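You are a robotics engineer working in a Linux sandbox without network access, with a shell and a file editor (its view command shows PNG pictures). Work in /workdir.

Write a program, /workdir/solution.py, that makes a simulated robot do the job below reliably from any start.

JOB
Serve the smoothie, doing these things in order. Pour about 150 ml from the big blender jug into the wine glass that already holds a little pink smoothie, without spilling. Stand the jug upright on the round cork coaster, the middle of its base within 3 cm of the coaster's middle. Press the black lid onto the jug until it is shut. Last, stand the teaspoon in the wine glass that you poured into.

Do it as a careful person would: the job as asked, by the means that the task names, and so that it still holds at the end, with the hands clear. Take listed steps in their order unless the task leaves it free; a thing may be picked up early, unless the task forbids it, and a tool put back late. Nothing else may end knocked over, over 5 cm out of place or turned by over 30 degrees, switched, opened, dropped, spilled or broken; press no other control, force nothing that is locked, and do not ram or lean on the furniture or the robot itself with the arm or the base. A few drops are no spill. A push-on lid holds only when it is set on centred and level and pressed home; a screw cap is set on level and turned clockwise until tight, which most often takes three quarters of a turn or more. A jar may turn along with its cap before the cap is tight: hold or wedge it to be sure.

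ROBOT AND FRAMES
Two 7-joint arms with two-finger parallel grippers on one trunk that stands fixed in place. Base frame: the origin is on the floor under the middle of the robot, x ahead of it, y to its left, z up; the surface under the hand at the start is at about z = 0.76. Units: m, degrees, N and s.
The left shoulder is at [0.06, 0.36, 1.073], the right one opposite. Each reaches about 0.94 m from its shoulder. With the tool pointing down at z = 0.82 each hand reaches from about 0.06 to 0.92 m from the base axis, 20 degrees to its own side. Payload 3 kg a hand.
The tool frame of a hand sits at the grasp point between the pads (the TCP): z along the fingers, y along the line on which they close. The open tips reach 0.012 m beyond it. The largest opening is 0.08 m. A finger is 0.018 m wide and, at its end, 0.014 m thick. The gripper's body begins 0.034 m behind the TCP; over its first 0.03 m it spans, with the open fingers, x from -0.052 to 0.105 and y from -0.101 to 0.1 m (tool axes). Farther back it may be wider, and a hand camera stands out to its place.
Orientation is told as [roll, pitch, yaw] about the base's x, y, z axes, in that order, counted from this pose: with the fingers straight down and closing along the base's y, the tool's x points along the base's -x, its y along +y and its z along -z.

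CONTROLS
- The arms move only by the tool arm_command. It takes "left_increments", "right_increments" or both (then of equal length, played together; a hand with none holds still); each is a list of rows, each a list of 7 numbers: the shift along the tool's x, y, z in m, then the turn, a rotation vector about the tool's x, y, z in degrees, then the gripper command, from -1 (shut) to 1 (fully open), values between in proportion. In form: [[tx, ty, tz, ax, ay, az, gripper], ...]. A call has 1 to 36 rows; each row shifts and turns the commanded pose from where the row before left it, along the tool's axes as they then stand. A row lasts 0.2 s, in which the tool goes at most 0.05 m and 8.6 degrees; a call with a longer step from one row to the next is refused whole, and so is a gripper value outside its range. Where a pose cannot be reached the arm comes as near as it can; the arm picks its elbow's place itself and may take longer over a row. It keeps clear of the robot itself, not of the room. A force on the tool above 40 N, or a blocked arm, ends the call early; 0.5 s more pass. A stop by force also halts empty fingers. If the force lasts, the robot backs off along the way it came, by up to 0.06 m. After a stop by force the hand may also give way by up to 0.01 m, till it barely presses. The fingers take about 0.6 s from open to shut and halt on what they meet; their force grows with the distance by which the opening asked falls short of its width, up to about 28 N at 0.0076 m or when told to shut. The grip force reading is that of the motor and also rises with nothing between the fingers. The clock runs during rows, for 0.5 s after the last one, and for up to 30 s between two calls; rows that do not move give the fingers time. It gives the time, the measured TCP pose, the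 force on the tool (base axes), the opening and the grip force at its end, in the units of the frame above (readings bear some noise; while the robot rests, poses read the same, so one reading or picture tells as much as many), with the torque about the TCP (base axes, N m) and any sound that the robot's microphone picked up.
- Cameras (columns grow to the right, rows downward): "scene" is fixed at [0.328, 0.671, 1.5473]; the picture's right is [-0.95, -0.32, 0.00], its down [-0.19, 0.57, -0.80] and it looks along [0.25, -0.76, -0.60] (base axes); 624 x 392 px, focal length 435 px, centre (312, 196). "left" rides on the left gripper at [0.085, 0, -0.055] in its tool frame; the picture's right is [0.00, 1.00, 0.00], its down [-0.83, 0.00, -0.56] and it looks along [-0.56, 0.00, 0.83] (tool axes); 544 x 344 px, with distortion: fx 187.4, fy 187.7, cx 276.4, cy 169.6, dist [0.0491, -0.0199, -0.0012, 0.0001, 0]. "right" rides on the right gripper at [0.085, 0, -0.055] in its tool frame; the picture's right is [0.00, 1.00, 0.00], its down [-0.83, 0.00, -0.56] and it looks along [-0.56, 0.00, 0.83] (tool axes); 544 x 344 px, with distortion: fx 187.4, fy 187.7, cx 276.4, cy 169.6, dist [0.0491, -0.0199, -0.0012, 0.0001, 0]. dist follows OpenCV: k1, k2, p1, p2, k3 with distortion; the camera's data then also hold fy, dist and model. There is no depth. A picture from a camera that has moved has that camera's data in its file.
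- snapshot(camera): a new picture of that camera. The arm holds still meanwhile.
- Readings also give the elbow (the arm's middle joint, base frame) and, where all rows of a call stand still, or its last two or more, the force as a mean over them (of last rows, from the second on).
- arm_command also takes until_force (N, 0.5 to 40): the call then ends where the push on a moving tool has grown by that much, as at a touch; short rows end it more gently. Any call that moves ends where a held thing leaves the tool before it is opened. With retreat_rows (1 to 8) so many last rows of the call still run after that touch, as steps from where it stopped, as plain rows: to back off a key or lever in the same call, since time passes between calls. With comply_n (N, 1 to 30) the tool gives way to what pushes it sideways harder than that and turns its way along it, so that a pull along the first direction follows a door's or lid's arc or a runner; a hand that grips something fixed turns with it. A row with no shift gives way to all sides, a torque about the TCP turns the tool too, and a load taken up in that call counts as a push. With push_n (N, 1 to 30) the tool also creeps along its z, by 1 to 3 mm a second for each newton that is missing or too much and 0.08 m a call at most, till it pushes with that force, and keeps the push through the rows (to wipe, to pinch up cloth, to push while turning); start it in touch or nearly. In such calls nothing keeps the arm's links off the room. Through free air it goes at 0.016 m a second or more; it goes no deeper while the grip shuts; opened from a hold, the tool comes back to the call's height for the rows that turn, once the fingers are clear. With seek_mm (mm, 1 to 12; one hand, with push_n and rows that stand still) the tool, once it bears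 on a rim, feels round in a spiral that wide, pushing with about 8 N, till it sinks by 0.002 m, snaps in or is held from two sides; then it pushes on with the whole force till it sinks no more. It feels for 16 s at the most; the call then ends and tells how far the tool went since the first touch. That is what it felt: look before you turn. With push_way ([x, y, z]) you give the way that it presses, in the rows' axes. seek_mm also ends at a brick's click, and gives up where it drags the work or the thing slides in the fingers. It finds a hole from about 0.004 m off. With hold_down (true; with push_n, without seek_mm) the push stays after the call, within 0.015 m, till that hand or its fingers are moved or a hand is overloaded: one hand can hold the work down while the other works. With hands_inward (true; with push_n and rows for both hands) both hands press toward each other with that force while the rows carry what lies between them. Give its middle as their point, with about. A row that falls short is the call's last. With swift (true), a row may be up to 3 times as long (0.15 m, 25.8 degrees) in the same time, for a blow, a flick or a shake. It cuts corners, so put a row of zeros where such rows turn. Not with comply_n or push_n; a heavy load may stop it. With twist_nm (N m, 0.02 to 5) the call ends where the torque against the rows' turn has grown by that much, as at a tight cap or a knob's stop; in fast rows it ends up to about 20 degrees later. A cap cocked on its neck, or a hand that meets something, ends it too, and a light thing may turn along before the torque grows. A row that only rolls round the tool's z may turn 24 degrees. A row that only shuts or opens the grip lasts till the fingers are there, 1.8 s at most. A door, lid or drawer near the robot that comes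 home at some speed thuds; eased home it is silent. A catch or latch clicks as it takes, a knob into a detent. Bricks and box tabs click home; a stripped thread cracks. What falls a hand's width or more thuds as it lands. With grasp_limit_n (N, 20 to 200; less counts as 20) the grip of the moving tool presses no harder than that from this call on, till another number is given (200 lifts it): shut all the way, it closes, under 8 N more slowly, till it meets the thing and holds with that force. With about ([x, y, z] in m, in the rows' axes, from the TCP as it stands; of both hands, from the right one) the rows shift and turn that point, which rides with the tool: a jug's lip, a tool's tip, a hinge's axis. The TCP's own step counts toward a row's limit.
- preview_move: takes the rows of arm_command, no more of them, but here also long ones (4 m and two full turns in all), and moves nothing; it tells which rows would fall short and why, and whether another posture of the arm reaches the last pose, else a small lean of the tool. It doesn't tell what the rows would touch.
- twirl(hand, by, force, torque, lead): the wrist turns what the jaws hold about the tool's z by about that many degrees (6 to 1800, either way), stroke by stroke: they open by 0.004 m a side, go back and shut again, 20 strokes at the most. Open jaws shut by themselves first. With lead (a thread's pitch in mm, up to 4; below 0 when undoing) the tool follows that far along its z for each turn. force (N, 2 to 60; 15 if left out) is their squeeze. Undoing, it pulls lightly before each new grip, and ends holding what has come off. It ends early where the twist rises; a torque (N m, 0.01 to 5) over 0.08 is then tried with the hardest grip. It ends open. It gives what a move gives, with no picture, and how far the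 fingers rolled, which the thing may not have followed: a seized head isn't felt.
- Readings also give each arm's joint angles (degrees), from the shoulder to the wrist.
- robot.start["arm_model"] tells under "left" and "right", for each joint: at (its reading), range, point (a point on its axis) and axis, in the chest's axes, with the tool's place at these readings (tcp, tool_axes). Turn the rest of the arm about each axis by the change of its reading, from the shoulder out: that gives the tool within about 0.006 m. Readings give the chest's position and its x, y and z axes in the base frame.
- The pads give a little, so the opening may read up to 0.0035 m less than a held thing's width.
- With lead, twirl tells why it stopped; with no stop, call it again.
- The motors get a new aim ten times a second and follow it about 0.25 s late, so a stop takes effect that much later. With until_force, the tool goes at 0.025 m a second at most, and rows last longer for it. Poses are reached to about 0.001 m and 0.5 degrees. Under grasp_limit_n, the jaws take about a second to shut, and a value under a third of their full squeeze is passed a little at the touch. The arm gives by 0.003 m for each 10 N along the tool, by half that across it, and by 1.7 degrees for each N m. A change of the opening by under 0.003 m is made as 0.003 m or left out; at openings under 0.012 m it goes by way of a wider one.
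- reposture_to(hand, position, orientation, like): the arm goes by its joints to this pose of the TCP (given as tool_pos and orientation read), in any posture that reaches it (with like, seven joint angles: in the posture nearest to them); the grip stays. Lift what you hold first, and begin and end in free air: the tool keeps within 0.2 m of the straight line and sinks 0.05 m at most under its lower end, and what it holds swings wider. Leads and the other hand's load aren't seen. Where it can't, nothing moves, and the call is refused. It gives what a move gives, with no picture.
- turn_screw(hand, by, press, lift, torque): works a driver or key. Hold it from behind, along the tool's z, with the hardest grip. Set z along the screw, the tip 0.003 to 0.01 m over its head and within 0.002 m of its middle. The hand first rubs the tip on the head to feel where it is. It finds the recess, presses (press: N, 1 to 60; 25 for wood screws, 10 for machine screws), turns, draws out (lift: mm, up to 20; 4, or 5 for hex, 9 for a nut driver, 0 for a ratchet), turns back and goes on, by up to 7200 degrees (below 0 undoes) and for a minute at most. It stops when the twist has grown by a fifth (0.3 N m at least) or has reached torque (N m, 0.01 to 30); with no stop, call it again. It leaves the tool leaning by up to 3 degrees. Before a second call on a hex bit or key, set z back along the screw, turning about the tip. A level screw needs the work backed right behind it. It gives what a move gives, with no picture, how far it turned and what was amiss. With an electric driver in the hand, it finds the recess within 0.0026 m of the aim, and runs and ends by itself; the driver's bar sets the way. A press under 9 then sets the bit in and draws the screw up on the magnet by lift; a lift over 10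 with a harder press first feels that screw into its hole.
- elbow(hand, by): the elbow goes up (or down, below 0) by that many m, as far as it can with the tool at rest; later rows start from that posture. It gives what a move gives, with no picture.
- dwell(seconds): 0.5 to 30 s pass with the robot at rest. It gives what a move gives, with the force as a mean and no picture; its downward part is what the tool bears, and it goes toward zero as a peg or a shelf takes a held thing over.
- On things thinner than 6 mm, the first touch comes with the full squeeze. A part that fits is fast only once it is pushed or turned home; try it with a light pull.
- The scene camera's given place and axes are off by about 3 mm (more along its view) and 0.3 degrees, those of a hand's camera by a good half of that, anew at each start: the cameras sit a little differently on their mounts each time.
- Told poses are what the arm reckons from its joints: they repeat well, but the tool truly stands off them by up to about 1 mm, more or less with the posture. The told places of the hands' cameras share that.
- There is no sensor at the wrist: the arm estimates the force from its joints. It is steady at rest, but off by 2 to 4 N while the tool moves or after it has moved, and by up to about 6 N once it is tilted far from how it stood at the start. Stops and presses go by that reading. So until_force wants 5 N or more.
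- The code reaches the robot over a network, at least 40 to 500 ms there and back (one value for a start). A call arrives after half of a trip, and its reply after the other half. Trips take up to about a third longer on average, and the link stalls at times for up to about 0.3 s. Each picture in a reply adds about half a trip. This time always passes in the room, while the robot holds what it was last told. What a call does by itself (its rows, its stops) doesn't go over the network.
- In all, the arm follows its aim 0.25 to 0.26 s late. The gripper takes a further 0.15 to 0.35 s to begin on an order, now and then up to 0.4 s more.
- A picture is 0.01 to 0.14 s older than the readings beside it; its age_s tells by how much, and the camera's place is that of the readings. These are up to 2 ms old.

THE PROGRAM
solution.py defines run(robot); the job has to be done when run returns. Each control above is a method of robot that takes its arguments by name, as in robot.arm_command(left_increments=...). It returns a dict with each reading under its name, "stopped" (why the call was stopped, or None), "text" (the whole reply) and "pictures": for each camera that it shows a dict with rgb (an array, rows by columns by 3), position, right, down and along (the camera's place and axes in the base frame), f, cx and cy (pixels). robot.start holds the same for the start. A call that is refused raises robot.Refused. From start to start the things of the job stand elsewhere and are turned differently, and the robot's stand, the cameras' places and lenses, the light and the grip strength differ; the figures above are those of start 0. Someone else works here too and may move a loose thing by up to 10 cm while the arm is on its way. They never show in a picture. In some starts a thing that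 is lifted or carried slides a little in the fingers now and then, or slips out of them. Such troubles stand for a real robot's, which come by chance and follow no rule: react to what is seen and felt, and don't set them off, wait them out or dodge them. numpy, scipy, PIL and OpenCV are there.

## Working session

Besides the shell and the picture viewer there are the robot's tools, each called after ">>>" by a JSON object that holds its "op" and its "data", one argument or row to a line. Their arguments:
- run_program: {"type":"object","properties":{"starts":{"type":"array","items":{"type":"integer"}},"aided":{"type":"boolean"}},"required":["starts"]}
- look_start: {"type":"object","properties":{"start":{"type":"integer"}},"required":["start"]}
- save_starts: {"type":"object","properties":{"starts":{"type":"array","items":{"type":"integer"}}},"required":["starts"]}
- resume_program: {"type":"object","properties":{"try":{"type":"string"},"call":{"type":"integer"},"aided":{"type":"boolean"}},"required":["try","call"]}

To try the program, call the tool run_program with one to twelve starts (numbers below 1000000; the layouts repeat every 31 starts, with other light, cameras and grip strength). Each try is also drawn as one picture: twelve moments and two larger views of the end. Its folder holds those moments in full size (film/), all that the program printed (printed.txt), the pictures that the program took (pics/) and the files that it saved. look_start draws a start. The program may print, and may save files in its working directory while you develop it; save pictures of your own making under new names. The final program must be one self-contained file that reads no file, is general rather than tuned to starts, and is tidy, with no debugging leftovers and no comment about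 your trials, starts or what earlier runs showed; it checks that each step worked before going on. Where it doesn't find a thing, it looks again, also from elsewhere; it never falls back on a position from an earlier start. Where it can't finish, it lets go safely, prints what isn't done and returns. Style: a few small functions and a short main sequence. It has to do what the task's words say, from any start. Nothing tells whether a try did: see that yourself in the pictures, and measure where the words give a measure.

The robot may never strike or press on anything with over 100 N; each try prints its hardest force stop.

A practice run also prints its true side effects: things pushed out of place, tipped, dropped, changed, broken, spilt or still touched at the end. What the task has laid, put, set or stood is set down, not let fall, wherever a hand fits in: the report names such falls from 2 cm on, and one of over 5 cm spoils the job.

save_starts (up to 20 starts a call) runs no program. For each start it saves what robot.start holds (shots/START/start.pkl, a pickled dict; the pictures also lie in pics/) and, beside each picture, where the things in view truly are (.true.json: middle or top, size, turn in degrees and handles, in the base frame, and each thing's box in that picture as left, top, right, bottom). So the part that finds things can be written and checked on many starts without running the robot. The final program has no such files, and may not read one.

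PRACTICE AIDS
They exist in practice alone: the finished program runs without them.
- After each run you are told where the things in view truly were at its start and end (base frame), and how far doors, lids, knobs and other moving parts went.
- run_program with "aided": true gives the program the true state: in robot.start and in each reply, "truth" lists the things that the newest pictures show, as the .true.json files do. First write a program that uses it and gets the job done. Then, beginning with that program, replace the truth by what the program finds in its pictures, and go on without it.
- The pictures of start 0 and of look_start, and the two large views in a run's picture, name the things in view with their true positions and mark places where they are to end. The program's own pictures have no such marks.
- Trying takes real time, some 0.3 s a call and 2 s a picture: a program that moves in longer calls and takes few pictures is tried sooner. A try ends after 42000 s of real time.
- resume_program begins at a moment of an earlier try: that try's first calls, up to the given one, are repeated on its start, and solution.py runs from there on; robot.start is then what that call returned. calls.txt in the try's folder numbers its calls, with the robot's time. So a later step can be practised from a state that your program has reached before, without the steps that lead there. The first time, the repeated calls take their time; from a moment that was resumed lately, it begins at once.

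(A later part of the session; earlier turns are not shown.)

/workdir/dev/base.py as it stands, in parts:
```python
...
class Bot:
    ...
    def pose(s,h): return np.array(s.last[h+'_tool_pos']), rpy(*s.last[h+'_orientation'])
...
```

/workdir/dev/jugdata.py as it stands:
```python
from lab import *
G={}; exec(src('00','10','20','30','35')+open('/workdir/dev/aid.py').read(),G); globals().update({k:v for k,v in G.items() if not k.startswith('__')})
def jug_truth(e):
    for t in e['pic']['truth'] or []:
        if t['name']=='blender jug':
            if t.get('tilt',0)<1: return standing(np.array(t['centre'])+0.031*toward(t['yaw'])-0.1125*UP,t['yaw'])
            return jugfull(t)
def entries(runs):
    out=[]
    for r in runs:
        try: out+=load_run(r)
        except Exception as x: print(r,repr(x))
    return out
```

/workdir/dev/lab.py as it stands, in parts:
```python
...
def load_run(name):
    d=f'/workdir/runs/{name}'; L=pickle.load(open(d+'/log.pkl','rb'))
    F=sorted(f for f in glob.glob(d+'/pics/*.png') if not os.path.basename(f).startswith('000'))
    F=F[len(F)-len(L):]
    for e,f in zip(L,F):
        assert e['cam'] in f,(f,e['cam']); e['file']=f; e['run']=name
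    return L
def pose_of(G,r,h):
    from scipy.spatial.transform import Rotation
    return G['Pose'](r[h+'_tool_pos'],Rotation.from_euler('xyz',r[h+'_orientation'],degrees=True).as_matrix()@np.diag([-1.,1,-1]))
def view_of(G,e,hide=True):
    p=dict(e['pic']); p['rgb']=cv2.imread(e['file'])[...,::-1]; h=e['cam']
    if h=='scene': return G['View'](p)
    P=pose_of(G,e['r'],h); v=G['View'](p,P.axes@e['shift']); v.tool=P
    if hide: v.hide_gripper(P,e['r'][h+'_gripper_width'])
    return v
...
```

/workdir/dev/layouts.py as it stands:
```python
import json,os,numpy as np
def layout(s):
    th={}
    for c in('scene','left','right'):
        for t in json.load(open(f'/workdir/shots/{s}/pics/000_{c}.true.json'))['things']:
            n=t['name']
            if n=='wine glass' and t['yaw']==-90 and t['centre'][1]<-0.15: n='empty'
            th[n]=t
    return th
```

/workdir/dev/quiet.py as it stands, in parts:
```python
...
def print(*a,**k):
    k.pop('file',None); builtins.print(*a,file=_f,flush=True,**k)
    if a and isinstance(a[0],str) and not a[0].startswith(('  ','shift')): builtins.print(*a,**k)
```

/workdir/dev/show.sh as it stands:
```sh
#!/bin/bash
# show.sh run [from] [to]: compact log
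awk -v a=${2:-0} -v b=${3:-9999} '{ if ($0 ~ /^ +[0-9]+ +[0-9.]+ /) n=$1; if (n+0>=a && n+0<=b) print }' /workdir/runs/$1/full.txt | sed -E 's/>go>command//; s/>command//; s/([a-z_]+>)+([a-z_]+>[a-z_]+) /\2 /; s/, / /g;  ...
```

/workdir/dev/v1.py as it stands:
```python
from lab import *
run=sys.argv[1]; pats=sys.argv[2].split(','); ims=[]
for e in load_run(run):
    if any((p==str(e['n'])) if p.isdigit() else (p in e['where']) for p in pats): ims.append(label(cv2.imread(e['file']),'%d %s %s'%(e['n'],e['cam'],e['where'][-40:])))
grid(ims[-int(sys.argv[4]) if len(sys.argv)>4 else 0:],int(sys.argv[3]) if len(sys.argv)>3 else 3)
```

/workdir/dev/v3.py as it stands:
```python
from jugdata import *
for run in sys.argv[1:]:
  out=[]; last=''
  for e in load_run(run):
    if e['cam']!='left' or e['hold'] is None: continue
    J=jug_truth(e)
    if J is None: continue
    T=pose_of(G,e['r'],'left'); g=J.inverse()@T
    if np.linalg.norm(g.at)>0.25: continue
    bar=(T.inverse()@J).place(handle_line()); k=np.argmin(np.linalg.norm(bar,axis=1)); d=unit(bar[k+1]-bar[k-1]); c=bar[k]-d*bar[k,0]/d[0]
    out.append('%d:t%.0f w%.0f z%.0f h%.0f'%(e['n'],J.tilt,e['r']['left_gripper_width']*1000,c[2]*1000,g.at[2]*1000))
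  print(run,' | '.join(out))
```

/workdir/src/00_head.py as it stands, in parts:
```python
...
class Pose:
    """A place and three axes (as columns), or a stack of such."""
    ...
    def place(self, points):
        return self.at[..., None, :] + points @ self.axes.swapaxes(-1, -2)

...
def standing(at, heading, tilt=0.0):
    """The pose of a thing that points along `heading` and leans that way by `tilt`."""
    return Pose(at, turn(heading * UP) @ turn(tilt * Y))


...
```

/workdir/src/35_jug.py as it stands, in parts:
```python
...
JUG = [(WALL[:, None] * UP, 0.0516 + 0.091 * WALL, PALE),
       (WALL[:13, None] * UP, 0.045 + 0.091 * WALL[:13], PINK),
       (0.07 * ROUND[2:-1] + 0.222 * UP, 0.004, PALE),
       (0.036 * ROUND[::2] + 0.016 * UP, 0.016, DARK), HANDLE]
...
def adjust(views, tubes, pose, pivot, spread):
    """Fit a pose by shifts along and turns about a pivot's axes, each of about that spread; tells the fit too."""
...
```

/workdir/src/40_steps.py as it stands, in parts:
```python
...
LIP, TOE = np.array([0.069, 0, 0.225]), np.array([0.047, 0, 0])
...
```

```bash
cd /workdir; cat > dev/v4.py <<'E'
from lab import *
run=sys.argv[1]; names=sys.argv[2].split(','); last={}
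for e in load_run(run):
    for t in e['pic']['truth'] or []:
        if any(n in t['name'] for n in names):
            k=t['name']+str(t['yaw']==-90 and t['centre'][1]<-0.15); v=(t['centre'],t['yaw'],t.get('tilt'))
            if last.get(k)!=v: print(e['n'],e['cam'],e['where'][-45:],t['name'],*v); last[k]=v
E
cd dev; OMP_NUM_THREADS=1 python3 v4.py 039_start33 coaster,teaspoon,lid; cd ..; W=170 dev/show.sh 039_start33 108 140;  W=170 dev/show.sh 039_start33 175 250
```

```text
1 right attempt>pour>survey coaster [0.464, -0.001, 0.763] 15.0 0
1 right attempt>pour>survey teaspoon [0.498, -0.152, 0.767] 109.0 0
11 right ur>pick_up_tipped>inspect_jug>close_in>locate blender lid [0.528, 0.292, 0.782] -90.0 0
139 right attempt>stand_jug>inspect_jug>close_in>locate coaster [0.448, 0.011, 0.763] 14.0 0
165 right attempt>shut_jug>close_in>locate blender lid [0.468, -0.015, 1.052] -90.0 0
167 right attempt>shut_jug>close_in>locate blender lid [0.469, -0.011, 1.052] -90.0 0
177 left attempt>stand_spoon>locate coaster [0.449, 0.011, 0.763] 14.0 0
177 left attempt>stand_spoon>locate blender lid [0.465, -0.012, 1.0] -89.0 0
199 left attempt>stand_spoon>locate teaspoon [0.531, -0.226, 0.767] 110.0 0
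232 left attempt>stand_spoon>close_in>locate teaspoon [0.875, 0.01, 1.094] -32.0 82
235 left attempt>stand_spoon>_let2 teaspoon [0.928, -0.014, 0.934] -34.0 82
241 left attempt>stand_spoon>locate teaspoon [0.922, -0.01, 0.923] -33.0 76
  108 190.1 pour>carry l 1 p [0.8276 0.1155 1.138] q [32 34 -7 80 -86 57 -123] F [-0.5 1.7 -16.4] w 0.0189 31.0  
  109 191.8 come>rise r 4 p [0.7477 -0.2331 1.1782] q [-32 16 38 97 43 53 -85] F [0.2 1.8 3.6] w 0.0664 0.1  
  110 192.9 come>rise r 1 p [0.748 -0.2315 1.1807] q [-32 17 38 96 43 54 -85] F [1.5 -0.3 2.1] w 0.0664 0.1  
  111 196.2 come>swing r 0 p [0.4007 -0.4796 1.2204] q [-28 -35 2 131 13 86 -98] F [-0.8 -0.4 0.0] w 0.0664 0.1  
  112 200.0 carry_over>carry l 10 p [0.7034 0.1401 1.2191] q [40 20 -5 89 -76 87 -121] F [-0.8 2.7 -14.9] w 0.0189 30.9  
      find_glass fit 0.21 NO [ 0.799 -0.251  0.76 ] 0
  114 203.7 come>swing r 0 p [0.3406 -0.3797 1.3201] q [-4 -44 0 121 0 103 -14] F [-0.3 -0.2 1.3] w 0.0664 0.2  
      find_glass fit 0.18 NO [ 0.809 -0.209  0.76 ] 0
  116 208.1 come>swing r 0 p [0.6202 -0.42 1.2499] q [-5 1 -1 91 0 88 -76] F [-1.6 2.2 1.8] w 0.0664 0.1  
      find_glass fit 0.52  [ 0.937 -0.021  0.76 ] 0
      find_coaster fit 0.69  [ 0.467 -0.002  0.766] 0
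PLACE [ 0.4671 -0.002   0.766 ] 0.0 0.043 0.043
  119 213.3 carry_over>carry l 13 p [0.5255 -0.0538 1.2198] q [56 17 7 93 -74 101 -117] F [1.3 3.4 -15.3] w 0.0189 30.9  
  120 216.2 come>swing r 0 p [0.4005 -0.4796 1.22] q [-26 -34 0 129 12 89 -109] F [-1.3 0.0 2.8] w 0.0664 0.1  
      find_coaster fit 0.70  [ 0.466 -0.002  0.766] 0
  124 220.2 lower_over>carry l 7 p [0.5252 -0.0576 1.0854] q [56 26 7 98 -74 99 -103] F [-0.2 2.7 -16.0] w 0.0189 31.2  
      find_coaster fit 0.71  [ 0.466 -0.002  0.766] 0
  128 223.6 lower_over>carry l 4 p [0.5226 -0.0631 1.011] q [56 34 6 97 -75 99 -96] F [-1.3 2.6 -16.8] w 0.0189 31.5  
  129 225.7 set_down>feel l 9 p [0.5233 -0.0629 0.9902] q [56 36 6 97 -75 98 -94] F [-0.4 2.4 -11.3] w 0.0189 31.0 STOP 7 (left hand): the force on the tool changed by as
  130 231.3 set_down>carry l 24 p [0.3679 0.072 0.9294] q [63 22 9 136 -72 100 -16] F [-4.1 3.3 -3.3] w 0.0189 31.1  
  131 232.3 set_down>carry l 1 p [0.3687 0.0703 0.9272] q [63 22 9 136 -72 100 -15] F [-6.5 3.6 4.8] w 0.0189 30.5  
  132 235.2 attempt>stand_jug>land_by_coaster>set_down>_let2>let_go>jaws l 1 p [0.3692 0.0709 0.9266] q [63 22 9 136 -72 100 -15] F [-0.2 2.4 -2.0] w 0.0597 0.1  
  133 236.8 attempt>stand_jug>land_by_coaster>set_down>_let2>let_go l 4 p [0.3157 0.0251 0.9254] q [67 26 13 129 -65 105 -16] F [-0.7 2.7 -1.8] w 0.0597 0.0  
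  134 237.9 attempt>stand_jug>land_by_coaster>set_down>_let2>let_go l 1 p [0.3152 0.0273 0.9281] q [68 25 13 130 -65 106 -15] F [-0.5 2.3 -1.9] w 0.0597 0.0  
  135 240.0 come>rise l 7 p [0.315 0.0265 1.1798] q [66 -5 16 131 -69 114 -45] F [-0.6 2.5 -2.9] w 0.0597 0.1  
  136 243.5 come>swing l 0 p [0.3998 0.4805 1.22] q [-18 -36 -1 131 0 85 -39] F [-0.2 0.3 0.4] w 0.0597 0.0  
  137 249.2 come>swing r 0 p [0.3915 0.0634 1.18] q [39 -5 13 108 1 77 91] F [0.1 0.6 1.1] w 0.0664 0.2  
  138 251.0 close_in>come r 5 p [0.3908 0.063 1.0665] q [38 -2 14 121 1 60 92] F [0.0 1.7 3.2] w 0.0664 0.1  
      find_jug fit 0.62  [ 0.466 -0.007  0.766] -41
      find_coaster fit 0.13 NO [0.35  0.118 0.766] 0
JUG OFF COASTER [ 0.0001 -0.005   0.    ]
  175 316.4 come>rise l 3 p [0.467 -0.0076 1.1799] q [13 -3 29 106 1 77 42] F [0.4 1.3 -0.5] w 0.0799 0.1  
  176 319.2 come>swing l 0 p [0.4 0.48 1.2204] q [-18 -36 -1 130 0 85 -39] F [0.2 0.5 0.2] w 0.0799 0.0  
      find_glass fit 0.12 NO [ 0.636 -0.24   0.76 ] 0
  178 321.8 come>swing l 0 p [0.34 0.3801 1.3202] q [-4 -44 0 121 0 103 -14] F [0.3 0.7 -0.3] w 0.0799 0.1  
      find_glass fit 0.19 NO [ 0.937 -0.018  0.76 ] 0
  180 325.1 come>swing l 0 p [0.6212 0.42 1.2499] q [-5 1 -1 91 0 88 -76] F [0.0 1.0 0.0] w 0.0799 0.0  
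      find_glass fit 0.54  [ 0.936 -0.014  0.76 ] 0
  182 327.2 come>rise r 2 p [0.4244 -0.2437 1.18] q [-14 -40 16 141 36 76 -90] F [0.0 0.3 -0.2] w 0.0664 0.1  
  183 329.4 come>swing r 0 p [0.4 -0.4806 1.2199] q [-19 -36 -1 131 0 85 -39] F [1.4 1.3 2.3] w 0.0664 0.0  
  184 330.6 take_spoon>jaws r 1 p [0.4001 -0.4802 1.22] q [-19 -36 -1 131 0 85 -39] F [1.9 1.7 2.2] w 0.0505 0.0  
      find_spoon fit 0.70  [ 0.498 -0.15   0.76 ] -75
  186 335.0 come>swing r 0 p [0.4993 -0.1549 1.18] q [16 -14 9 118 2 76 59] F [1.7 0.8 0.9] w 0.0505 0.0  
  187 337.4 approach>come r 8 p [0.4999 -0.1551 0.9835] q [15 -4 10 137 1 47 60] F [0.1 1.0 0.8] w 0.0505 0.1  
  188 342.8 approach>feel r 23 p [0.5006 -0.1548 0.8735] q [15 10 9 140 -3 30 63] F [0.1 0.4 1.0] w 0.0505 0.0  
      find_spoon fit 0.86  [ 0.497 -0.148  0.76 ] -72
SPOON skew 36 []
  190 344.6 stand_spoon>take_spoon r 1 p [0.4984 -0.1531 0.8636] q [16 11 9 140 -4 29 64] F [1.3 2.9 0.8] w 0.0505 0.1  
  191 349.2 take_spoon>feel r 19 p [0.4982 -0.1531 0.7733] q [18 25 6 138 -8 17 67] F [2.1 1.3 4.0] w 0.0505 0.0  
  192 350.8 take>jaws r 1 p [0.4982 -0.153 0.7736] q [18 25 6 138 -8 17 67] F [1.1 1.0 4.1] w 0.0019 31.6  
  193 352.8 come>rise r 11 p [0.4975 -0.1533 0.9801] q [16 -4 10 138 1 46 61] F [1.9 -0.1 2.2] w 0.0 21.1 STOP 6 (right hand): the held thing left the tool; the comma 
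Trouble: the right hand was stopped in row 6 (right hand): the held thing left the tool; the commanded pose is now the measured one.
  194 355.1 come>swing l 0 p [0.3994 0.4806 1.22] q [-18 -36 -1 131 -1 85 -39] F [0.3 1.2 0.2] w 0.0799 0.1  
  195 356.7 attempt>recover>_let2>let_go>jaws r 1 p [0.4973 -0.1533 0.9802] q [16 -4 10 138 1 46 61] F [0.3 0.6 1.1] w 0.0599 0.1  
  196 358.3 attempt>recover>_let2>let_go r 4 p [0.4971 -0.1537 1.0502] q [16 -10 10 133 2 57 60] F [-0.5 1.9 0.9] w 0.0599 0.0  
  197 360.0 come>rise r 4 p [0.4974 -0.1539 1.1803] q [15 -14 9 118 2 76 60] F [0.4 1.2 -0.1] w 0.0599 0.3  
  198 363.3 come>swing r 0 p [0.4002 -0.4801 1.2197] q [-18 -36 -1 131 0 85 -39] F [2.0 1.6 2.0] w 0.0599 0.1  
      find_glass fit 0.15 NO [ 0.637 -0.239  0.76 ] 0
  200 365.9 come>swing l 0 p [0.3396 0.3805 1.3203] q [-4 -44 0 121 0 103 -14] F [-0.3 1.3 -0.1] w 0.0799 0.1  
      find_glass fit 0.21 NO [ 0.936 -0.018  0.76 ] 0
  202 369.3 come>swing l 0 p [0.6205 0.4206 1.2496] q [-5 1 -1 91 0 88 -76] F [-0.6 -0.5 0.6] w 0.0799 0.0  
      find_glass fit 0.57  [ 0.938 -0.017  0.76 ] 0
  204 371.8 take_spoon>jaws r 1 p [0.4004 -0.4799 1.2199] q [-18 -36 -1 131 0 85 -39] F [-0.1 0.0 1.7] w 0.05 0.1  
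      find_spoon fit 0.69  [ 0.532 -0.225  0.76 ] -75
  206 376.8 come>swing r 0 p [0.5329 -0.229 1.18] q [0 -13 14 117 3 76 88] F [1.4 1.8 2.9] w 0.05 0.0  
  207 379.3 approach>come r 8 p [0.5332 -0.23 0.9835] q [0 -3 15 136 1 47 89] F [0.5 1.7 1.4] w 0.05 0.1  
  208 384.6 approach>feel r 23 p [0.5333 -0.2307 0.8732] q [1 10 14 140 -5 30 94] F [-1.4 -0.8 3.5] w 0.05 0.0  
      find_spoon fit 0.81  [ 0.531 -0.222  0.76 ] -70
SPOON skew -5 []
  210 386.4 stand_spoon>take_spoon r 1 p [0.5323 -0.2266 0.8636] q [2 12 13 139 -5 29 94] F [-0.1 -0.1 1.9] w 0.05 0.0  
  211 391.1 take_spoon>feel r 19 p [0.5323 -0.2268 0.7744] q [6 26 8 137 -11 18 99] F [0.9 1.2 2.8] w 0.05 0.0  
  212 392.8 take>jaws r 1 p [0.5325 -0.2269 0.7743] q [6 26 8 137 -11 18 99] F [-0.2 1.4 3.3] w 0.0054 31.1  
  213 396.0 come>rise r 11 p [0.531 -0.2275 1.1804] q [3 -13 12 117 3 76 88] F [-0.6 0.4 1.2] w 0.0054 31.1  
  214 401.1 come>swing r 0 p [0.5202 -0.0 1.1808] q [62 -12 -28 127 51 38 -81] F [0.4 0.2 3.7] w 0.0054 31.1  
  215 402.3 hand_over_spoon>come r 2 p [0.5196 0.0004 1.1497] q [63 -10 -29 129 56 36 -87] F [-0.7 2.5 2.9] w 0.0054 31.1  
  216 403.9 hand_over_spoon>jaws l 1 p [0.6202 0.4203 1.2499] q [-5 1 -1 91 0 88 -76] F [-0.2 0.1 0.3] w 0.0397 0.0  
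  217 408.2 come>swing l 0 p [0.5377 0.1009 1.1867] q [101 -39 -81 127 59 60 65] F [-2.7 -2.6 0.4] w 0.0397 0.1  
  218 410.0 stand_spoon>hand_over_spoon l 4 p [0.527 0.0423 1.1832] q [109 -37 -82 126 64 54 62] F [-3.0 -3.0 0.6] w 0.0397 0.0  
  219 411.4 take>jaws l 1 p [0.5272 0.0425 1.1833] q [109 -37 -82 126 64 54 62] F [-2.0 -3.2 0.4] w 0.0089 30.8  
  220 413.3 attempt>stand_spoon>hand_over_spoon>_let2>let_go>jaws r 1 p [0.5199 0.0002 1.1495] q [63 -10 -29 129 56 36 -87] F [-0.3 2.3 1.6] w 0.0481 0.1  
  221 414.9 attempt>stand_spoon>hand_over_spoon>_let2>let_go r 4 p [0.5104 -0.0523 1.1939] q [58 -20 -28 131 46 41 -80] F [-2.0 0.4 4.1] w 0.0481 0.1  
  222 416.7 stand_spoon>hand_over_spoon l 5 p [0.5276 0.1915 1.2434] q [84 -42 -73 126 51 69 74] F [-1.8 -2.7 0.1] w 0.0089 31.1  
  223 419.9 come>swing r 0 p [0.3998 -0.4805 1.2206] q [-18 -36 -1 130 0 85 -39] F [1.3 1.4 -0.1] w 0.0481 0.0  
REFUSED 224 reposture_to it found no way there; nothing moved 
REFUSED 225 reposture_to it found no way there; nothing moved 
  226 426.8 approach>come l 20 p [0.6237 0.1281 1.2462] q [10 45 10 26 20 133 -4] F [-0.5 -1.1 1.3] w 0.0089 30.7  
  227 428.8 approach>come l 6 p [0.6683 0.0993 1.2497] q [5 26 28 59 -12 98 -39] F [-0.2 0.6 -1.0] w 0.0089 31.2  
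  228 434.0 come>swing l 0 p [0.6684 0.0993 1.25] q [64 -5 -41 121 -14 6 -169] F [0.0 0.4 -3.5] w 0.0089 30.7  
  229 436.4 approach>come l 8 p [0.8617 0.0138 1.187] q [34 40 -14 69 21 16 -193] F [0.0 0.5 -3.1] w 0.0089 31.3  
  230 437.3 approach>come l 1 p [0.8639 0.0155 1.1859] q [34 40 -15 69 20 16 -192] F [0.4 -0.2 -3.1] w 0.0089 31.4  
  231 438.5 close_in>approach l 2 p [0.8633 0.0155 1.1461] q [32 41 -12 72 20 11 -194] F [-0.2 0.5 -2.8] w 0.0089 31.3  
      find_glass fit 0.58  [ 0.937 -0.017  0.76 ] 0
  233 443.2 attempt>stand_spoon l 14 p [0.9173 -0.0092 1.0108] q [28 69 -9 42 16 12 -188] F [0.0 1.1 -2.6] w 0.0089 30.8  
  234 445.1 stand_spoon>feel l 5 p [0.9164 -0.0079 0.985] q [28 71 -10 42 21 10 -191] F [-0.2 1.7 -2.8] w 0.0089 31.0  
  236 446.9 attempt>stand_spoon>_let2>let_go>jaws l 1 p [0.9164 -0.0079 0.9852] q [28 71 -10 42 21 10 -191] F [-0.2 1.7 -2.6] w 0.0397 0.1  
  237 448.7 attempt>stand_spoon>_let2>let_go l 4 p [0.8622 0.0151 1.0234] q [25 49 -1 77 10 -3 -189] F [0.4 0.5 -2.6] w 0.0397 0.1  
  238 450.3 stand_spoon>jaws l 1 p [0.8624 0.0151 1.0233] q [25 49 -1 77 10 -3 -189] F [0.4 0.4 -2.5] w 0.0799 0.1  
  239 452.4 come>rise l 6 p [0.7031 0.0827 1.1802] q [26 7 -2 119 6 -3 -185] F [-0.9 1.9 -2.4] w 0.0799 0.1  
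  240 456.3 come>swing l 0 p [0.4003 0.4799 1.2197] q [-26 -39 0 134 12 80 -70] F [0.8 0.4 -0.9] w 0.0799 0.0  
      find_glass fit 0.22 NO [ 0.944 -0.021  0.76 ] 0
  242 459.9 come>swing l 0 p [0.3396 0.3803 1.32] q [-4 -44 0 121 0 104 -14] F [0.2 0.8 -0.2] w 0.0799 0.0  
      find_glass fit 0.17 NO [ 0.938 -0.014  0.76 ] 0
  244 463.6 come>swing l 0 p [0.6202 0.4202 1.25] q [-5 1 -1 91 0 88 -76] F [0.1 1.0 -0.1] w 0.0799 0.1  
      find_glass fit 0.71  [ 0.938 -0.017  0.76 ] 0
      find_spoon fit 0.09 NO [0.883 0.403 0.76 ] -22
      find_spoon fit 0.05 NO [ 0.892 -0.194  0.76 ] 26
The smoothie is served.
```

```bash
cd /workdir; W=170 dev/show.sh 039_start42 100 150; cd dev;  OMP_NUM_THREADS=1 python3 v3.py 039_start33 039_start42 | cut -c1-500
```

```text
  101 162.9 pour>carry l 4 p [0.7047 0.2085 1.1323] q [39 15 -12 107 -80 72 -112] F [2.5 -0.1 -16.2] w 0.0191 41.8  
  102 163.7 pour>carry l 1 p [0.7039 0.2078 1.1333] q [39 15 -12 107 -80 73 -111] F [1.9 1.3 -15.7] w 0.0191 42.3  
  103 166.0 come>rise r 4 p [0.7237 -0.1382 1.1794] q [-18 20 32 89 42 65 -90] F [-0.9 1.7 -0.5] w 0.0667 0.1  
  104 168.4 come>swing r 0 p [0.4001 -0.4801 1.2206] q [-25 -35 -1 130 11 87 -100] F [0.5 1.4 0.5] w 0.0667 0.0  
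  105 171.7 carry_over>carry l 13 p [0.598 0.0217 1.2156] q [47 2 -1 114 -86 66 -115] F [1.9 1.2 -15.4] w 0.0191 41.7  
      find_glass fit 0.12 NO [ 0.8   -0.207  0.76 ] 0
  107 175.5 come>swing r 0 p [0.3408 -0.3795 1.3201] q [-4 -44 0 121 0 103 -14] F [0.2 0.9 0.0] w 0.0667 0.0  
      find_glass fit 0.12 NO [ 0.812 -0.164  0.76 ] 0
  109 179.4 come>swing r 0 p [0.6195 -0.4204 1.2504] q [-4 1 -2 91 0 88 -76] F [0.3 1.0 -0.5] w 0.0667 0.0  
      find_glass fit 0.50  [0.856 0.111 0.76 ] 0
      find_coaster fit 0.21 NO [0.455 0.088 0.766] 0
  112 182.7 come>swing r 0 p [0.3398 -0.3795 1.3201] q [-4 -44 0 121 0 104 -14] F [0.1 0.7 0.0] w 0.0667 0.0  
      find_coaster fit 0.75  [0.452 0.088 0.766] 0
PLACE [0.4524 0.0881 0.766 ] -0.5 0.032 0.037
  114 185.2 carry_over>carry l 6 p [0.512 0.0492 1.2164] q [52 2 5 112 -72 96 -111] F [2.3 2.3 -15.1] w 0.0191 41.7  
  115 188.5 come>swing r 0 p [0.3996 -0.4803 1.2199] q [-26 -33 0 129 11 89 -111] F [-1.9 1.1 -0.3] w 0.0667 0.1  
      find_coaster fit 0.25 NO [0.461 0.085 0.766] 0
  117 191.9 come>swing r 0 p [0.3397 -0.3805 1.3204] q [-4 -44 0 121 0 104 -14] F [-0.2 0.5 -0.7] w 0.0667 0.1  
      find_coaster fit 0.72  [0.453 0.088 0.766] 0
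PLACE [0.4528 0.0879 0.766 ] -0.25 0.027 0.038
  119 193.7 carry_over>carry l 3 p [0.5141 0.0546 1.2139] q [52 6 5 108 -69 102 -109] F [0.8 0.5 -14.6] w 0.0191 41.8  
  120 196.8 come>swing r 0 p [0.3992 -0.4804 1.2203] q [-26 -33 0 129 11 89 -111] F [-0.1 1.1 1.2] w 0.0667 0.1  
      find_coaster fit 0.22 NO [0.462 0.085 0.766] 0
  122 200.9 come>swing r 0 p [0.3397 -0.3798 1.3203] q [-4 -44 0 121 0 104 -14] F [-0.1 0.7 0.0] w 0.0667 0.0  
      find_coaster fit 0.70  [0.453 0.087 0.766] 0
PLACE [0.4534 0.0875 0.766 ] -0.25 0.028 0.038
  124 202.4 carry_over>carry l 2 p [0.5154 0.0536 1.2163] q [52 5 5 108 -70 102 -109] F [0.6 1.9 -15.3] w 0.0191 42.3  
  125 205.6 come>swing r 0 p [0.3999 -0.4802 1.2205] q [-26 -33 0 128 11 89 -111] F [-0.7 1.9 -0.3] w 0.0667 0.0  
      find_coaster fit 0.27 NO [0.462 0.085 0.766] 0
  127 208.9 come>swing r 0 p [0.3406 -0.3798 1.3197] q [-4 -44 0 121 0 104 -14] F [0.4 -1.3 0.2] w 0.0667 0.0  
      find_coaster fit 0.75  [0.454 0.087 0.766] 0
PLACE [0.4535 0.0872 0.766 ] -0.25 0.028 0.039
  129 210.5 carry_over>carry l 2 p [0.5156 0.0534 1.2153] q [52 6 5 108 -70 102 -110] F [1.1 1.2 -14.9] w 0.0191 42.1  
  130 213.7 come>swing r 0 p [0.4006 -0.4797 1.2196] q [-26 -33 0 129 11 89 -111] F [-0.7 2.1 -1.0] w 0.0667 0.1  
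      find_coaster fit 0.20 NO [0.46  0.085 0.766] 0
  132 217.1 come>swing r 0 p [0.3401 -0.3797 1.3198] q [-4 -44 0 121 0 103 -14] F [-0.1 -0.5 0.7] w 0.0667 0.0  
      find_coaster fit 0.70  [0.453 0.089 0.766] 0
PLACE [0.453 0.089 0.766] -0.25 0.026 0.037
  134 218.8 carry_over>carry l 2 p [0.5172 0.0573 1.2169] q [51 5 4 108 -70 102 -110] F [1.0 0.7 -16.4] w 0.0191 42.0  
  135 219.8 carry_over>carry l 1 p [0.5155 0.0555 1.2155] q [52 6 5 108 -70 102 -110] F [0.2 0.1 -15.6] w 0.0191 42.0  
  136 222.9 come>swing r 0 p [0.4002 -0.4801 1.22] q [-26 -33 0 128 11 89 -111] F [-0.8 0.9 0.6] w 0.0667 0.0  
      find_coaster fit 0.24 NO [0.462 0.084 0.766] 0
  138 226.3 come>swing r 0 p [0.3407 -0.3799 1.3203] q [-4 -44 0 121 0 104 -14] F [-0.6 -0.6 -1.6] w 0.0667 0.1  
      find_coaster fit 0.75  [0.453 0.088 0.766] 0
Trouble: the coaster was never seen twice in one place.
  140 228.0 come>swing r 0 p [0.4004 -0.48 1.2195] q [-18 -35 -1 130 0 85 -39] F [0.1 0.9 -0.6] w 0.0667 0.0  
  141 230.2 carry_over>carry l 8 p [0.598 0.0207 1.2163] q [46 2 1 114 -86 67 -115] F [1.2 3.2 -15.7] w 0.0191 41.7  
  142 232.5 come>swing r 0 p [0.4004 -0.4799 1.2199] q [-24 -35 -1 130 11 86 -100] F [-0.4 0.0 -0.8] w 0.0667 0.0  
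  145 235.4 lower_over>carry l 8 p [0.5985 0.0201 1.071] q [50 12 -4 120 -94 66 -96] F [2.0 0.6 -17.2] w 0.0191 42.7  
  148 237.5 lower_over>carry l 4 p [0.5985 0.0201 0.9962] q [50 20 -4 120 -97 67 -87] F [0.5 1.5 -14.6] w 0.0191 42.0  
  149 239.3 set_down>feel l 9 p [0.5986 0.02 0.9794] q [50 22 -4 119 -98 67 -85] F [0.6 0.7 -10.6] w 0.0191 41.8 STOP 6 (left hand): the force on the tool changed by as m
  150 244.7 set_down>carry l 24 p [0.4973 0.1828 0.9063] q [48 16 -4 153 -119 84 -1] F [-0.7 0.3 -2.7] w 0.0191 42.6  
039_start33 39:t7 w39 z1 h156 | 43:t1 w39 z0 h156 | 53:t1 w39 z0 h157 | 57:t0 w39 z1 h158 | 84:t59 w19 z-1 h152 | 87:t61 w19 z-0 h153 | 90:t60 w19 z-0 h154 | 93:t64 w19 z-1 h152 | 96:t67 w19 z0 h155 | 99:t70 w19 z0 h156 | 102:t72 w19 z0 h155 | 105:t73 w19 z0 h156 | 122:t55 w19 z2 h160 | 126:t55 w19 z6 h161
039_start42 42:t3 w32 z3 h143 | 45:t1 w32 z3 h143 | 54:t1 w32 z2 h143 | 57:t2 w32 z2 h143 | 84:t60 w19 z-2 h146 | 87:t60 w19 z-2 h146 | 90:t60 w19 z-1 h146 | 93:t64 w19 z-1 h147 | 96:t68 w19 z-1 h146 | 99:t69 w19 z-2 h147 | 143:t56 w19 z-2 h147 | 146:t55 w19 z-1 h147 | 171:t4 w32 z2 h143 | 174:t0 w32 z2 h143 | 215:t0 w32 z3 h142 | 218:t0 w32 z3 h143 | 242:t4 w31 z3 h142 | 245:t1 w31 z1 h142 | 288:t1 w31 z2 h143 | 291:t1 w31 z2 h142
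```

```bash
cd /workdir/dev; OMP_NUM_THREADS=1 python3 v1.py 039_start42 111,113,116,118 2
```

```text
(no output)
```

View /workdir/v/a.png

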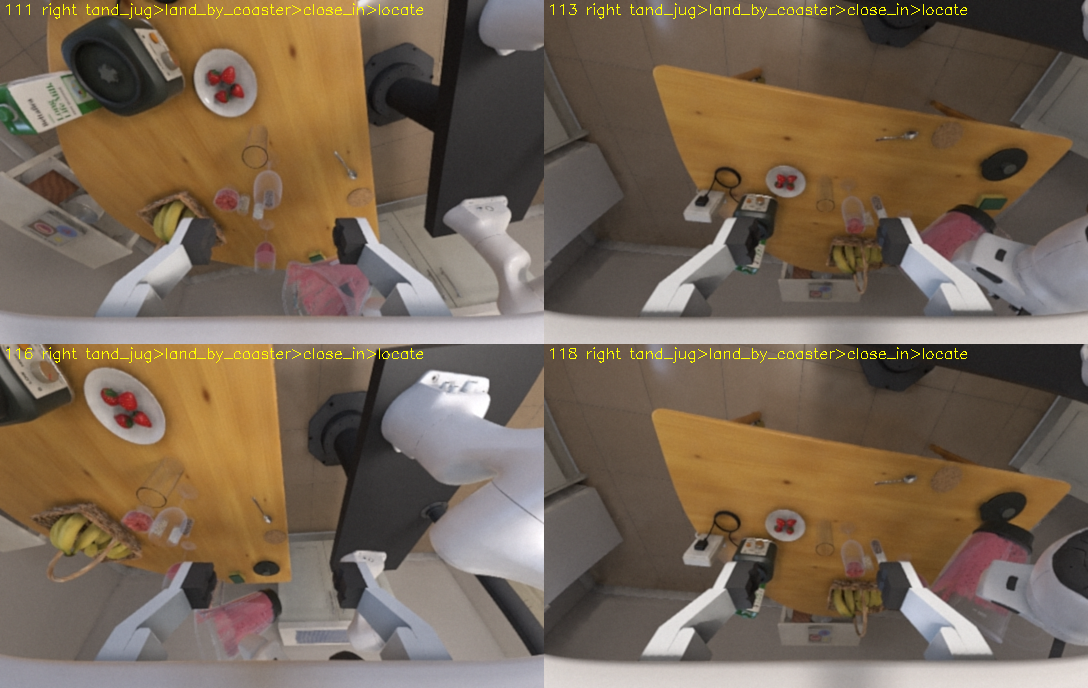

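```bash
cd /workdir/dev; cat > v5.py <<'E'
from jugdata import *
for run in sys.argv[1:]:
  L=load_run(run)
  for a,b in zip(L,L[1:]):
    if a['cam']=='left' and b['cam']=='right' and b['n']==a['n']+1 and a['hold'] is not None:
        J=jug_truth(a) or jug_truth(b)
        if J is None: continue
        class A: pass
        arm=A(); arm.pose=pose_of(G,a['r'],'left'); arm.hold=Pose(*a['hold']); prior=arm.pose@arm.hold
        views=[view_of(G,a),view_of(G,b)]
        E,fit=adjust(views,JUG,prior,arm.pose,(0.01,0.003,0.006,10,10,10))
        d=lambda P,p:((P.place(p[None])-J.place(p[None]))[0]@standing(J.at,J.heading).axes*1000).round().astype(int)
        print(run[:3],a['n'],a['where'].split('>')[-2][:12],'tilt %.1f est %.1f prior %.1f'%(J.tilt,E.tilt,prior.tilt),'toe',d(E,TOE),'lip',d(E,LIP),'prior toe',d(prior,TOE),'fit %.2f'%fit,'true toe',J.place(TOE[None])[0].round(3))
E
OMP_NUM_THREADS=1 python3 v5.py 039_start33 039_start42 037_start2
```

```text
Traceback (most recent call last):
  File "/workdir/dev/v5.py", line 13, in <module>
    print(run[:3],a['n'],a['where'].split('>')[-2][:12],'tilt %.1f est %.1f prior %.1f'%(J.tilt,E.tilt,prior.tilt),'toe',d(E,TOE),'lip',d(E,LIP),'prior toe',d(prior,TOE),'fit %.2f'%fit,'true toe',J.place(TOE[None])[0].round(3))
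                                                                                                                             ^^^
NameError: name 'TOE' is not defined
```

```bash
cd /workdir/dev; sed -i 's/^for run in/LIP, TOE = np.array([0.069, 0, 0.225]), np.array([0.047, 0, 0])\nfor run in/' v5.py; OMP_NUM_THREADS=1 python3 v5.py 039_start33 039_start42 037_start2
```

```text
039 39 pick_up_upri tilt 6.8 est 7.9 prior 0.7 toe [ 1  0 -2] lip [ 5  1 -3] prior toe [15 33 25] fit 0.42 true toe [ 0.64  -0.05   0.762]
039 43 pick_up_upri tilt 1.3 est 1.4 prior 0.1 toe [ 2 -2  0] lip [2 2 0] prior toe [ 0  0 -1] fit 0.35 true toe [ 0.676 -0.049  0.996]
039 53 lower_over tilt 1.0 est 0.7 prior 0.1 toe [7 1 1] lip [5 3 2] prior toe [ 3 -1  1] fit 0.27 true toe [0.679 0.161 0.994]
039 57 lower_over tilt 0.0 est 0.4 prior 0.1 toe [3 1 0] lip [5 1 0] prior toe [5 4 0] fit 0.39 true toe [0.676 0.158 0.849]
039 84 pour tilt 58.7 est 58.3 prior 57.6 toe [ 2 -2 -1] lip [1 0 1] prior toe [ 9 13  3] fit 0.26 true toe [0.789 0.146 1.001]
039 87 pour tilt 60.9 est 60.4 prior 59.9 toe [ 2  0 -1] lip [ 1 -2  1] prior toe [ 4 -2  0] fit 0.30 true toe [0.797 0.155 0.939]
039 90 pour tilt 60.2 est 60.0 prior 60.1 toe [2 0 0] lip [ 2 -3  1] prior toe [ 1  3 -1] fit 0.34 true toe [0.799 0.154 0.898]
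039 93 pour tilt 64.1 est 63.5 prior 64.2 toe [ 2 -4 -1] lip [2 0 1] prior toe [ 0 -2 -1] fit 0.34 true toe [0.795 0.157 0.915]
039 96 pour tilt 66.8 est 67.2 prior 67.7 toe [-1  1  1] lip [ 0  1 -1] prior toe [-1 -4  3] fit 0.34 true toe [0.796 0.159 0.922]
039 99 pour tilt 69.9 est 69.4 prior 70.9 toe [ 2 -2 -1] lip [ 2 -1  1] prior toe [-2  1  3] fit 0.32 true toe [0.798 0.164 0.931]
039 102 pour tilt 72.2 est 72.4 prior 71.6 toe [0 6 1] lip [1 0 0] prior toe [ 1  3 -1] fit 0.30 true toe [0.8   0.17  0.935]
039 105 pour tilt 73.3 est 73.8 prior 73.9 toe [-1  5  1] lip [ 0  0 -1] prior toe [-1  4  1] fit 0.31 true toe [0.803 0.172 0.94 ]
039 122 lower_over tilt 55.2 est 55.1 prior 55.2 toe [ 1  0 -1] lip [ 1 -1 -1] prior toe [5 2 4] fit 0.26 true toe [ 0.498 -0.031  0.991]
039 126 lower_over tilt 54.9 est 55.4 prior 54.9 toe [-1  2  1] lip [ 0  0 -1] prior toe [1 2 1] fit 0.36 true toe [ 0.501 -0.033  0.855]
039 42 pick_up_upri tilt 3.1 est 4.0 prior 0.3 toe [ 2 -5  1] lip [ 3 -2  1] prior toe [ 3 30  3] fit 0.44 true toe [0.647 0.031 0.787]
039 45 pick_up_upri tilt 0.9 est 1.0 prior 0.7 toe [ 2 -8  1] lip [ 1 -2  1] prior toe [ 3 -6  1] fit 0.31 true toe [0.671 0.054 0.994]
039 54 lower_over tilt 0.9 est 0.8 prior 0.6 toe [  6 -16   0] lip [  4 -12   0] prior toe [ 1 -5  0] fit 0.28 true toe [0.59  0.044 0.994]
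039 57 lower_over tilt 1.9 est 1.1 prior 0.5 toe [ 3 -5  1] lip [ 1 -1  1] prior toe [  8 -16   0] fit 0.41 true toe [0.591 0.057 0.849]
039 84 pour tilt 60.1 est 60.0 prior 57.8 toe [ 2 -3 -1] lip [ 2 -6 -1] prior toe [10  3 -2] fit 0.22 true toe [0.664 0.227 1.005]
039 87 pour tilt 60.4 est 60.1 prior 60.3 toe [ 3 -1 -1] lip [ 2 -6  0] prior toe [ 2  1 -2] fit 0.28 true toe [0.668 0.229 0.941]
039 90 pour tilt 60.2 est 59.9 prior 59.7 toe [ 2 -2 -1] lip [ 1 -8  0] prior toe [ 4 -1 -1] fit 0.32 true toe [0.669 0.229 0.899]
039 93 pour tilt 64.0 est 63.8 prior 64.0 toe [ 2 -4 -1] lip [ 2 -6  0] prior toe [ 1 -4  0] fit 0.31 true toe [0.666 0.233 0.915]
039 96 pour tilt 68.0 est 67.7 prior 67.9 toe [ 3 -2 -1] lip [ 3 -5  0] prior toe [ 1 -3 -2] fit 0.32 true toe [0.661 0.234 0.927]
039 99 pour tilt 69.3 est 68.8 prior 69.1 toe [ 3 -3 -2] lip [ 3 -4  0] prior toe [ 3 -2 -1] fit 0.30 true toe [0.659 0.234 0.928]
039 143 lower_over tilt 56.1 est 55.6 prior 54.9 toe [ 4 -8 -2] lip [ 3 -5 -1] prior toe [ 6 -2 -2] fit 0.29 true toe [0.584 0.046 0.997]
039 146 lower_over tilt 55.4 est 55.3 prior 54.9 toe [ 2 -2 -1] lip [ 2 -6  0] prior toe [ 4 -2 -1] fit 0.34 true toe [0.585 0.043 0.851]
039 171 pick_up_upri tilt 4.0 est 5.1 prior 0.6 toe [ 2 -5  1] lip [ 2 -1  0] prior toe [ 2 32  2] fit 0.45 true toe [0.555 0.026 0.789]
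039 174 pick_up_upri tilt 0.0 est 0.7 prior 0.3 toe [ 3 -6  1] lip [ 4 -4  1] prior toe [3 0 0] fit 0.32 true toe [0.581 0.041 0.994]
039 215 lower_over tilt 0.0 est 0.1 prior 0.3 toe [ 3 -4  0] lip [ 2 -4  0] prior toe [ 2 -3  1] fit 0.32 true toe [0.585 0.042 0.994]
039 218 lower_over tilt 0.0 est 0.7 prior 0.4 toe [ 2 -6  0] lip [ 2 -3  0] prior toe [ 3 -5  2] fit 0.41 true toe [0.585 0.044 0.85 ]
039 242 pick_up_upri tilt 4.0 est 5.0 prior 0.5 toe [ 3 -5  2] lip [ 1 -1  2] prior toe [ 3 31  3] fit 0.44 true toe [0.555 0.026 0.788]
039 245 pick_up_upri tilt 1.1 est 1.2 prior 0.6 toe [ 4 -7  2] lip [ 1 -4  2] prior toe [ 6 -1  3] fit 0.32 true toe [0.583 0.044 0.992]
039 288 lower_over tilt 0.9 est 0.9 prior 0.5 toe [ 2 -6  1] lip [ 1 -1  1] prior toe [ 4 -6  3] fit 0.30 true toe [0.588 0.044 0.993]
039 291 lower_over tilt 1.1 est 0.6 prior 0.3 toe [ 2 -6  1] lip [ 1 -5  1] prior toe [ 3 -7  1] fit 0.41 true toe [0.59  0.046 0.848]
037 37 pick_up_upri tilt 2.0 est 2.6 prior 0.2 toe [ 4 -3  2] lip [3 0 2] prior toe [ 6 13  3] fit 0.44 true toe [ 0.665 -0.052  0.787]
037 40 pick_up_upri tilt 0.0 est 3.1 prior 0.1 toe [  7 -19   6] lip [  1 -10   7] prior toe [ 3 -2  2] fit 0.29 true toe [ 0.678 -0.046  0.994]
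037 49 lower_over tilt 3.0 est 2.9 prior 0.1 toe [ 2 -2  1] lip [ 3 -1  1] prior toe [  8 -17   6] fit 0.24 true toe [0.681 0.179 0.989]
037 53 lower_over tilt 0.0 est 0.2 prior 0.3 toe [ 2 -3  2] lip [ 3 -3  2] prior toe [ 2 -2  2] fit 0.34 true toe [0.68  0.162 0.847]
037 79 pour tilt 61.3 est 61.7 prior 58.0 toe [ 1 -2  1] lip [ 2 -3  0] prior toe [14  1 -2] fit 0.24 true toe [0.79  0.16  1.008]
037 82 pour tilt 59.1 est 59.8 prior 60.4 toe [ 0 -1  2] lip [ 1 -6 -1] prior toe [-2  0  2] fit 0.28 true toe [0.798 0.153 0.937]
037 85 pour tilt 59.3 est 59.5 prior 59.8 toe [ 1 -3  1] lip [ 2 -4  1] prior toe [ 1 -3  2] fit 0.33 true toe [0.8   0.156 0.897]
037 88 pour tilt 63.7 est 63.5 prior 64.0 toe [ 2 -5  1] lip [ 2 -1  1] prior toe [ 0 -4  1] fit 0.31 true toe [0.795 0.16  0.911]
037 91 pour tilt 67.2 est 67.4 prior 67.5 toe [ 2 -2  1] lip [ 2 -6  0] prior toe [ 1 -3  1] fit 0.31 true toe [0.79  0.16  0.923]
037 94 pour tilt 70.9 est 70.6 prior 71.3 toe [ 3 -2  0] lip [ 2 -4  1] prior toe [ 1 -3  2] fit 0.32 true toe [0.791 0.164 0.934]
037 97 pour tilt 72.3 est 72.8 prior 72.6 toe [ 1 -1  1] lip [ 1 -4 -1] prior toe [ 1 -2  1] fit 0.30 true toe [0.789 0.166 0.936]
037 100 pour tilt 74.4 est 74.5 prior 74.8 toe [ 2 -3  0] lip [ 2 -5 -1] prior toe [ 1 -2  0] fit 0.30 true toe [0.791 0.168 0.946]
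037 117 lower_over tilt 55.1 est 56.1 prior 54.9 toe [-2  3  1] lip [ 0 -1 -3] prior toe [ 3 -3  1] fit 0.23 true toe [ 0.5   -0.024  0.994]
037 122 lower_over tilt 54.0 est 54.5 prior 55.1 toe [0 4 1] lip [ 1 -2  0] prior toe [-2  7  0] fit 0.31 true toe [ 0.497 -0.036  0.856]
```

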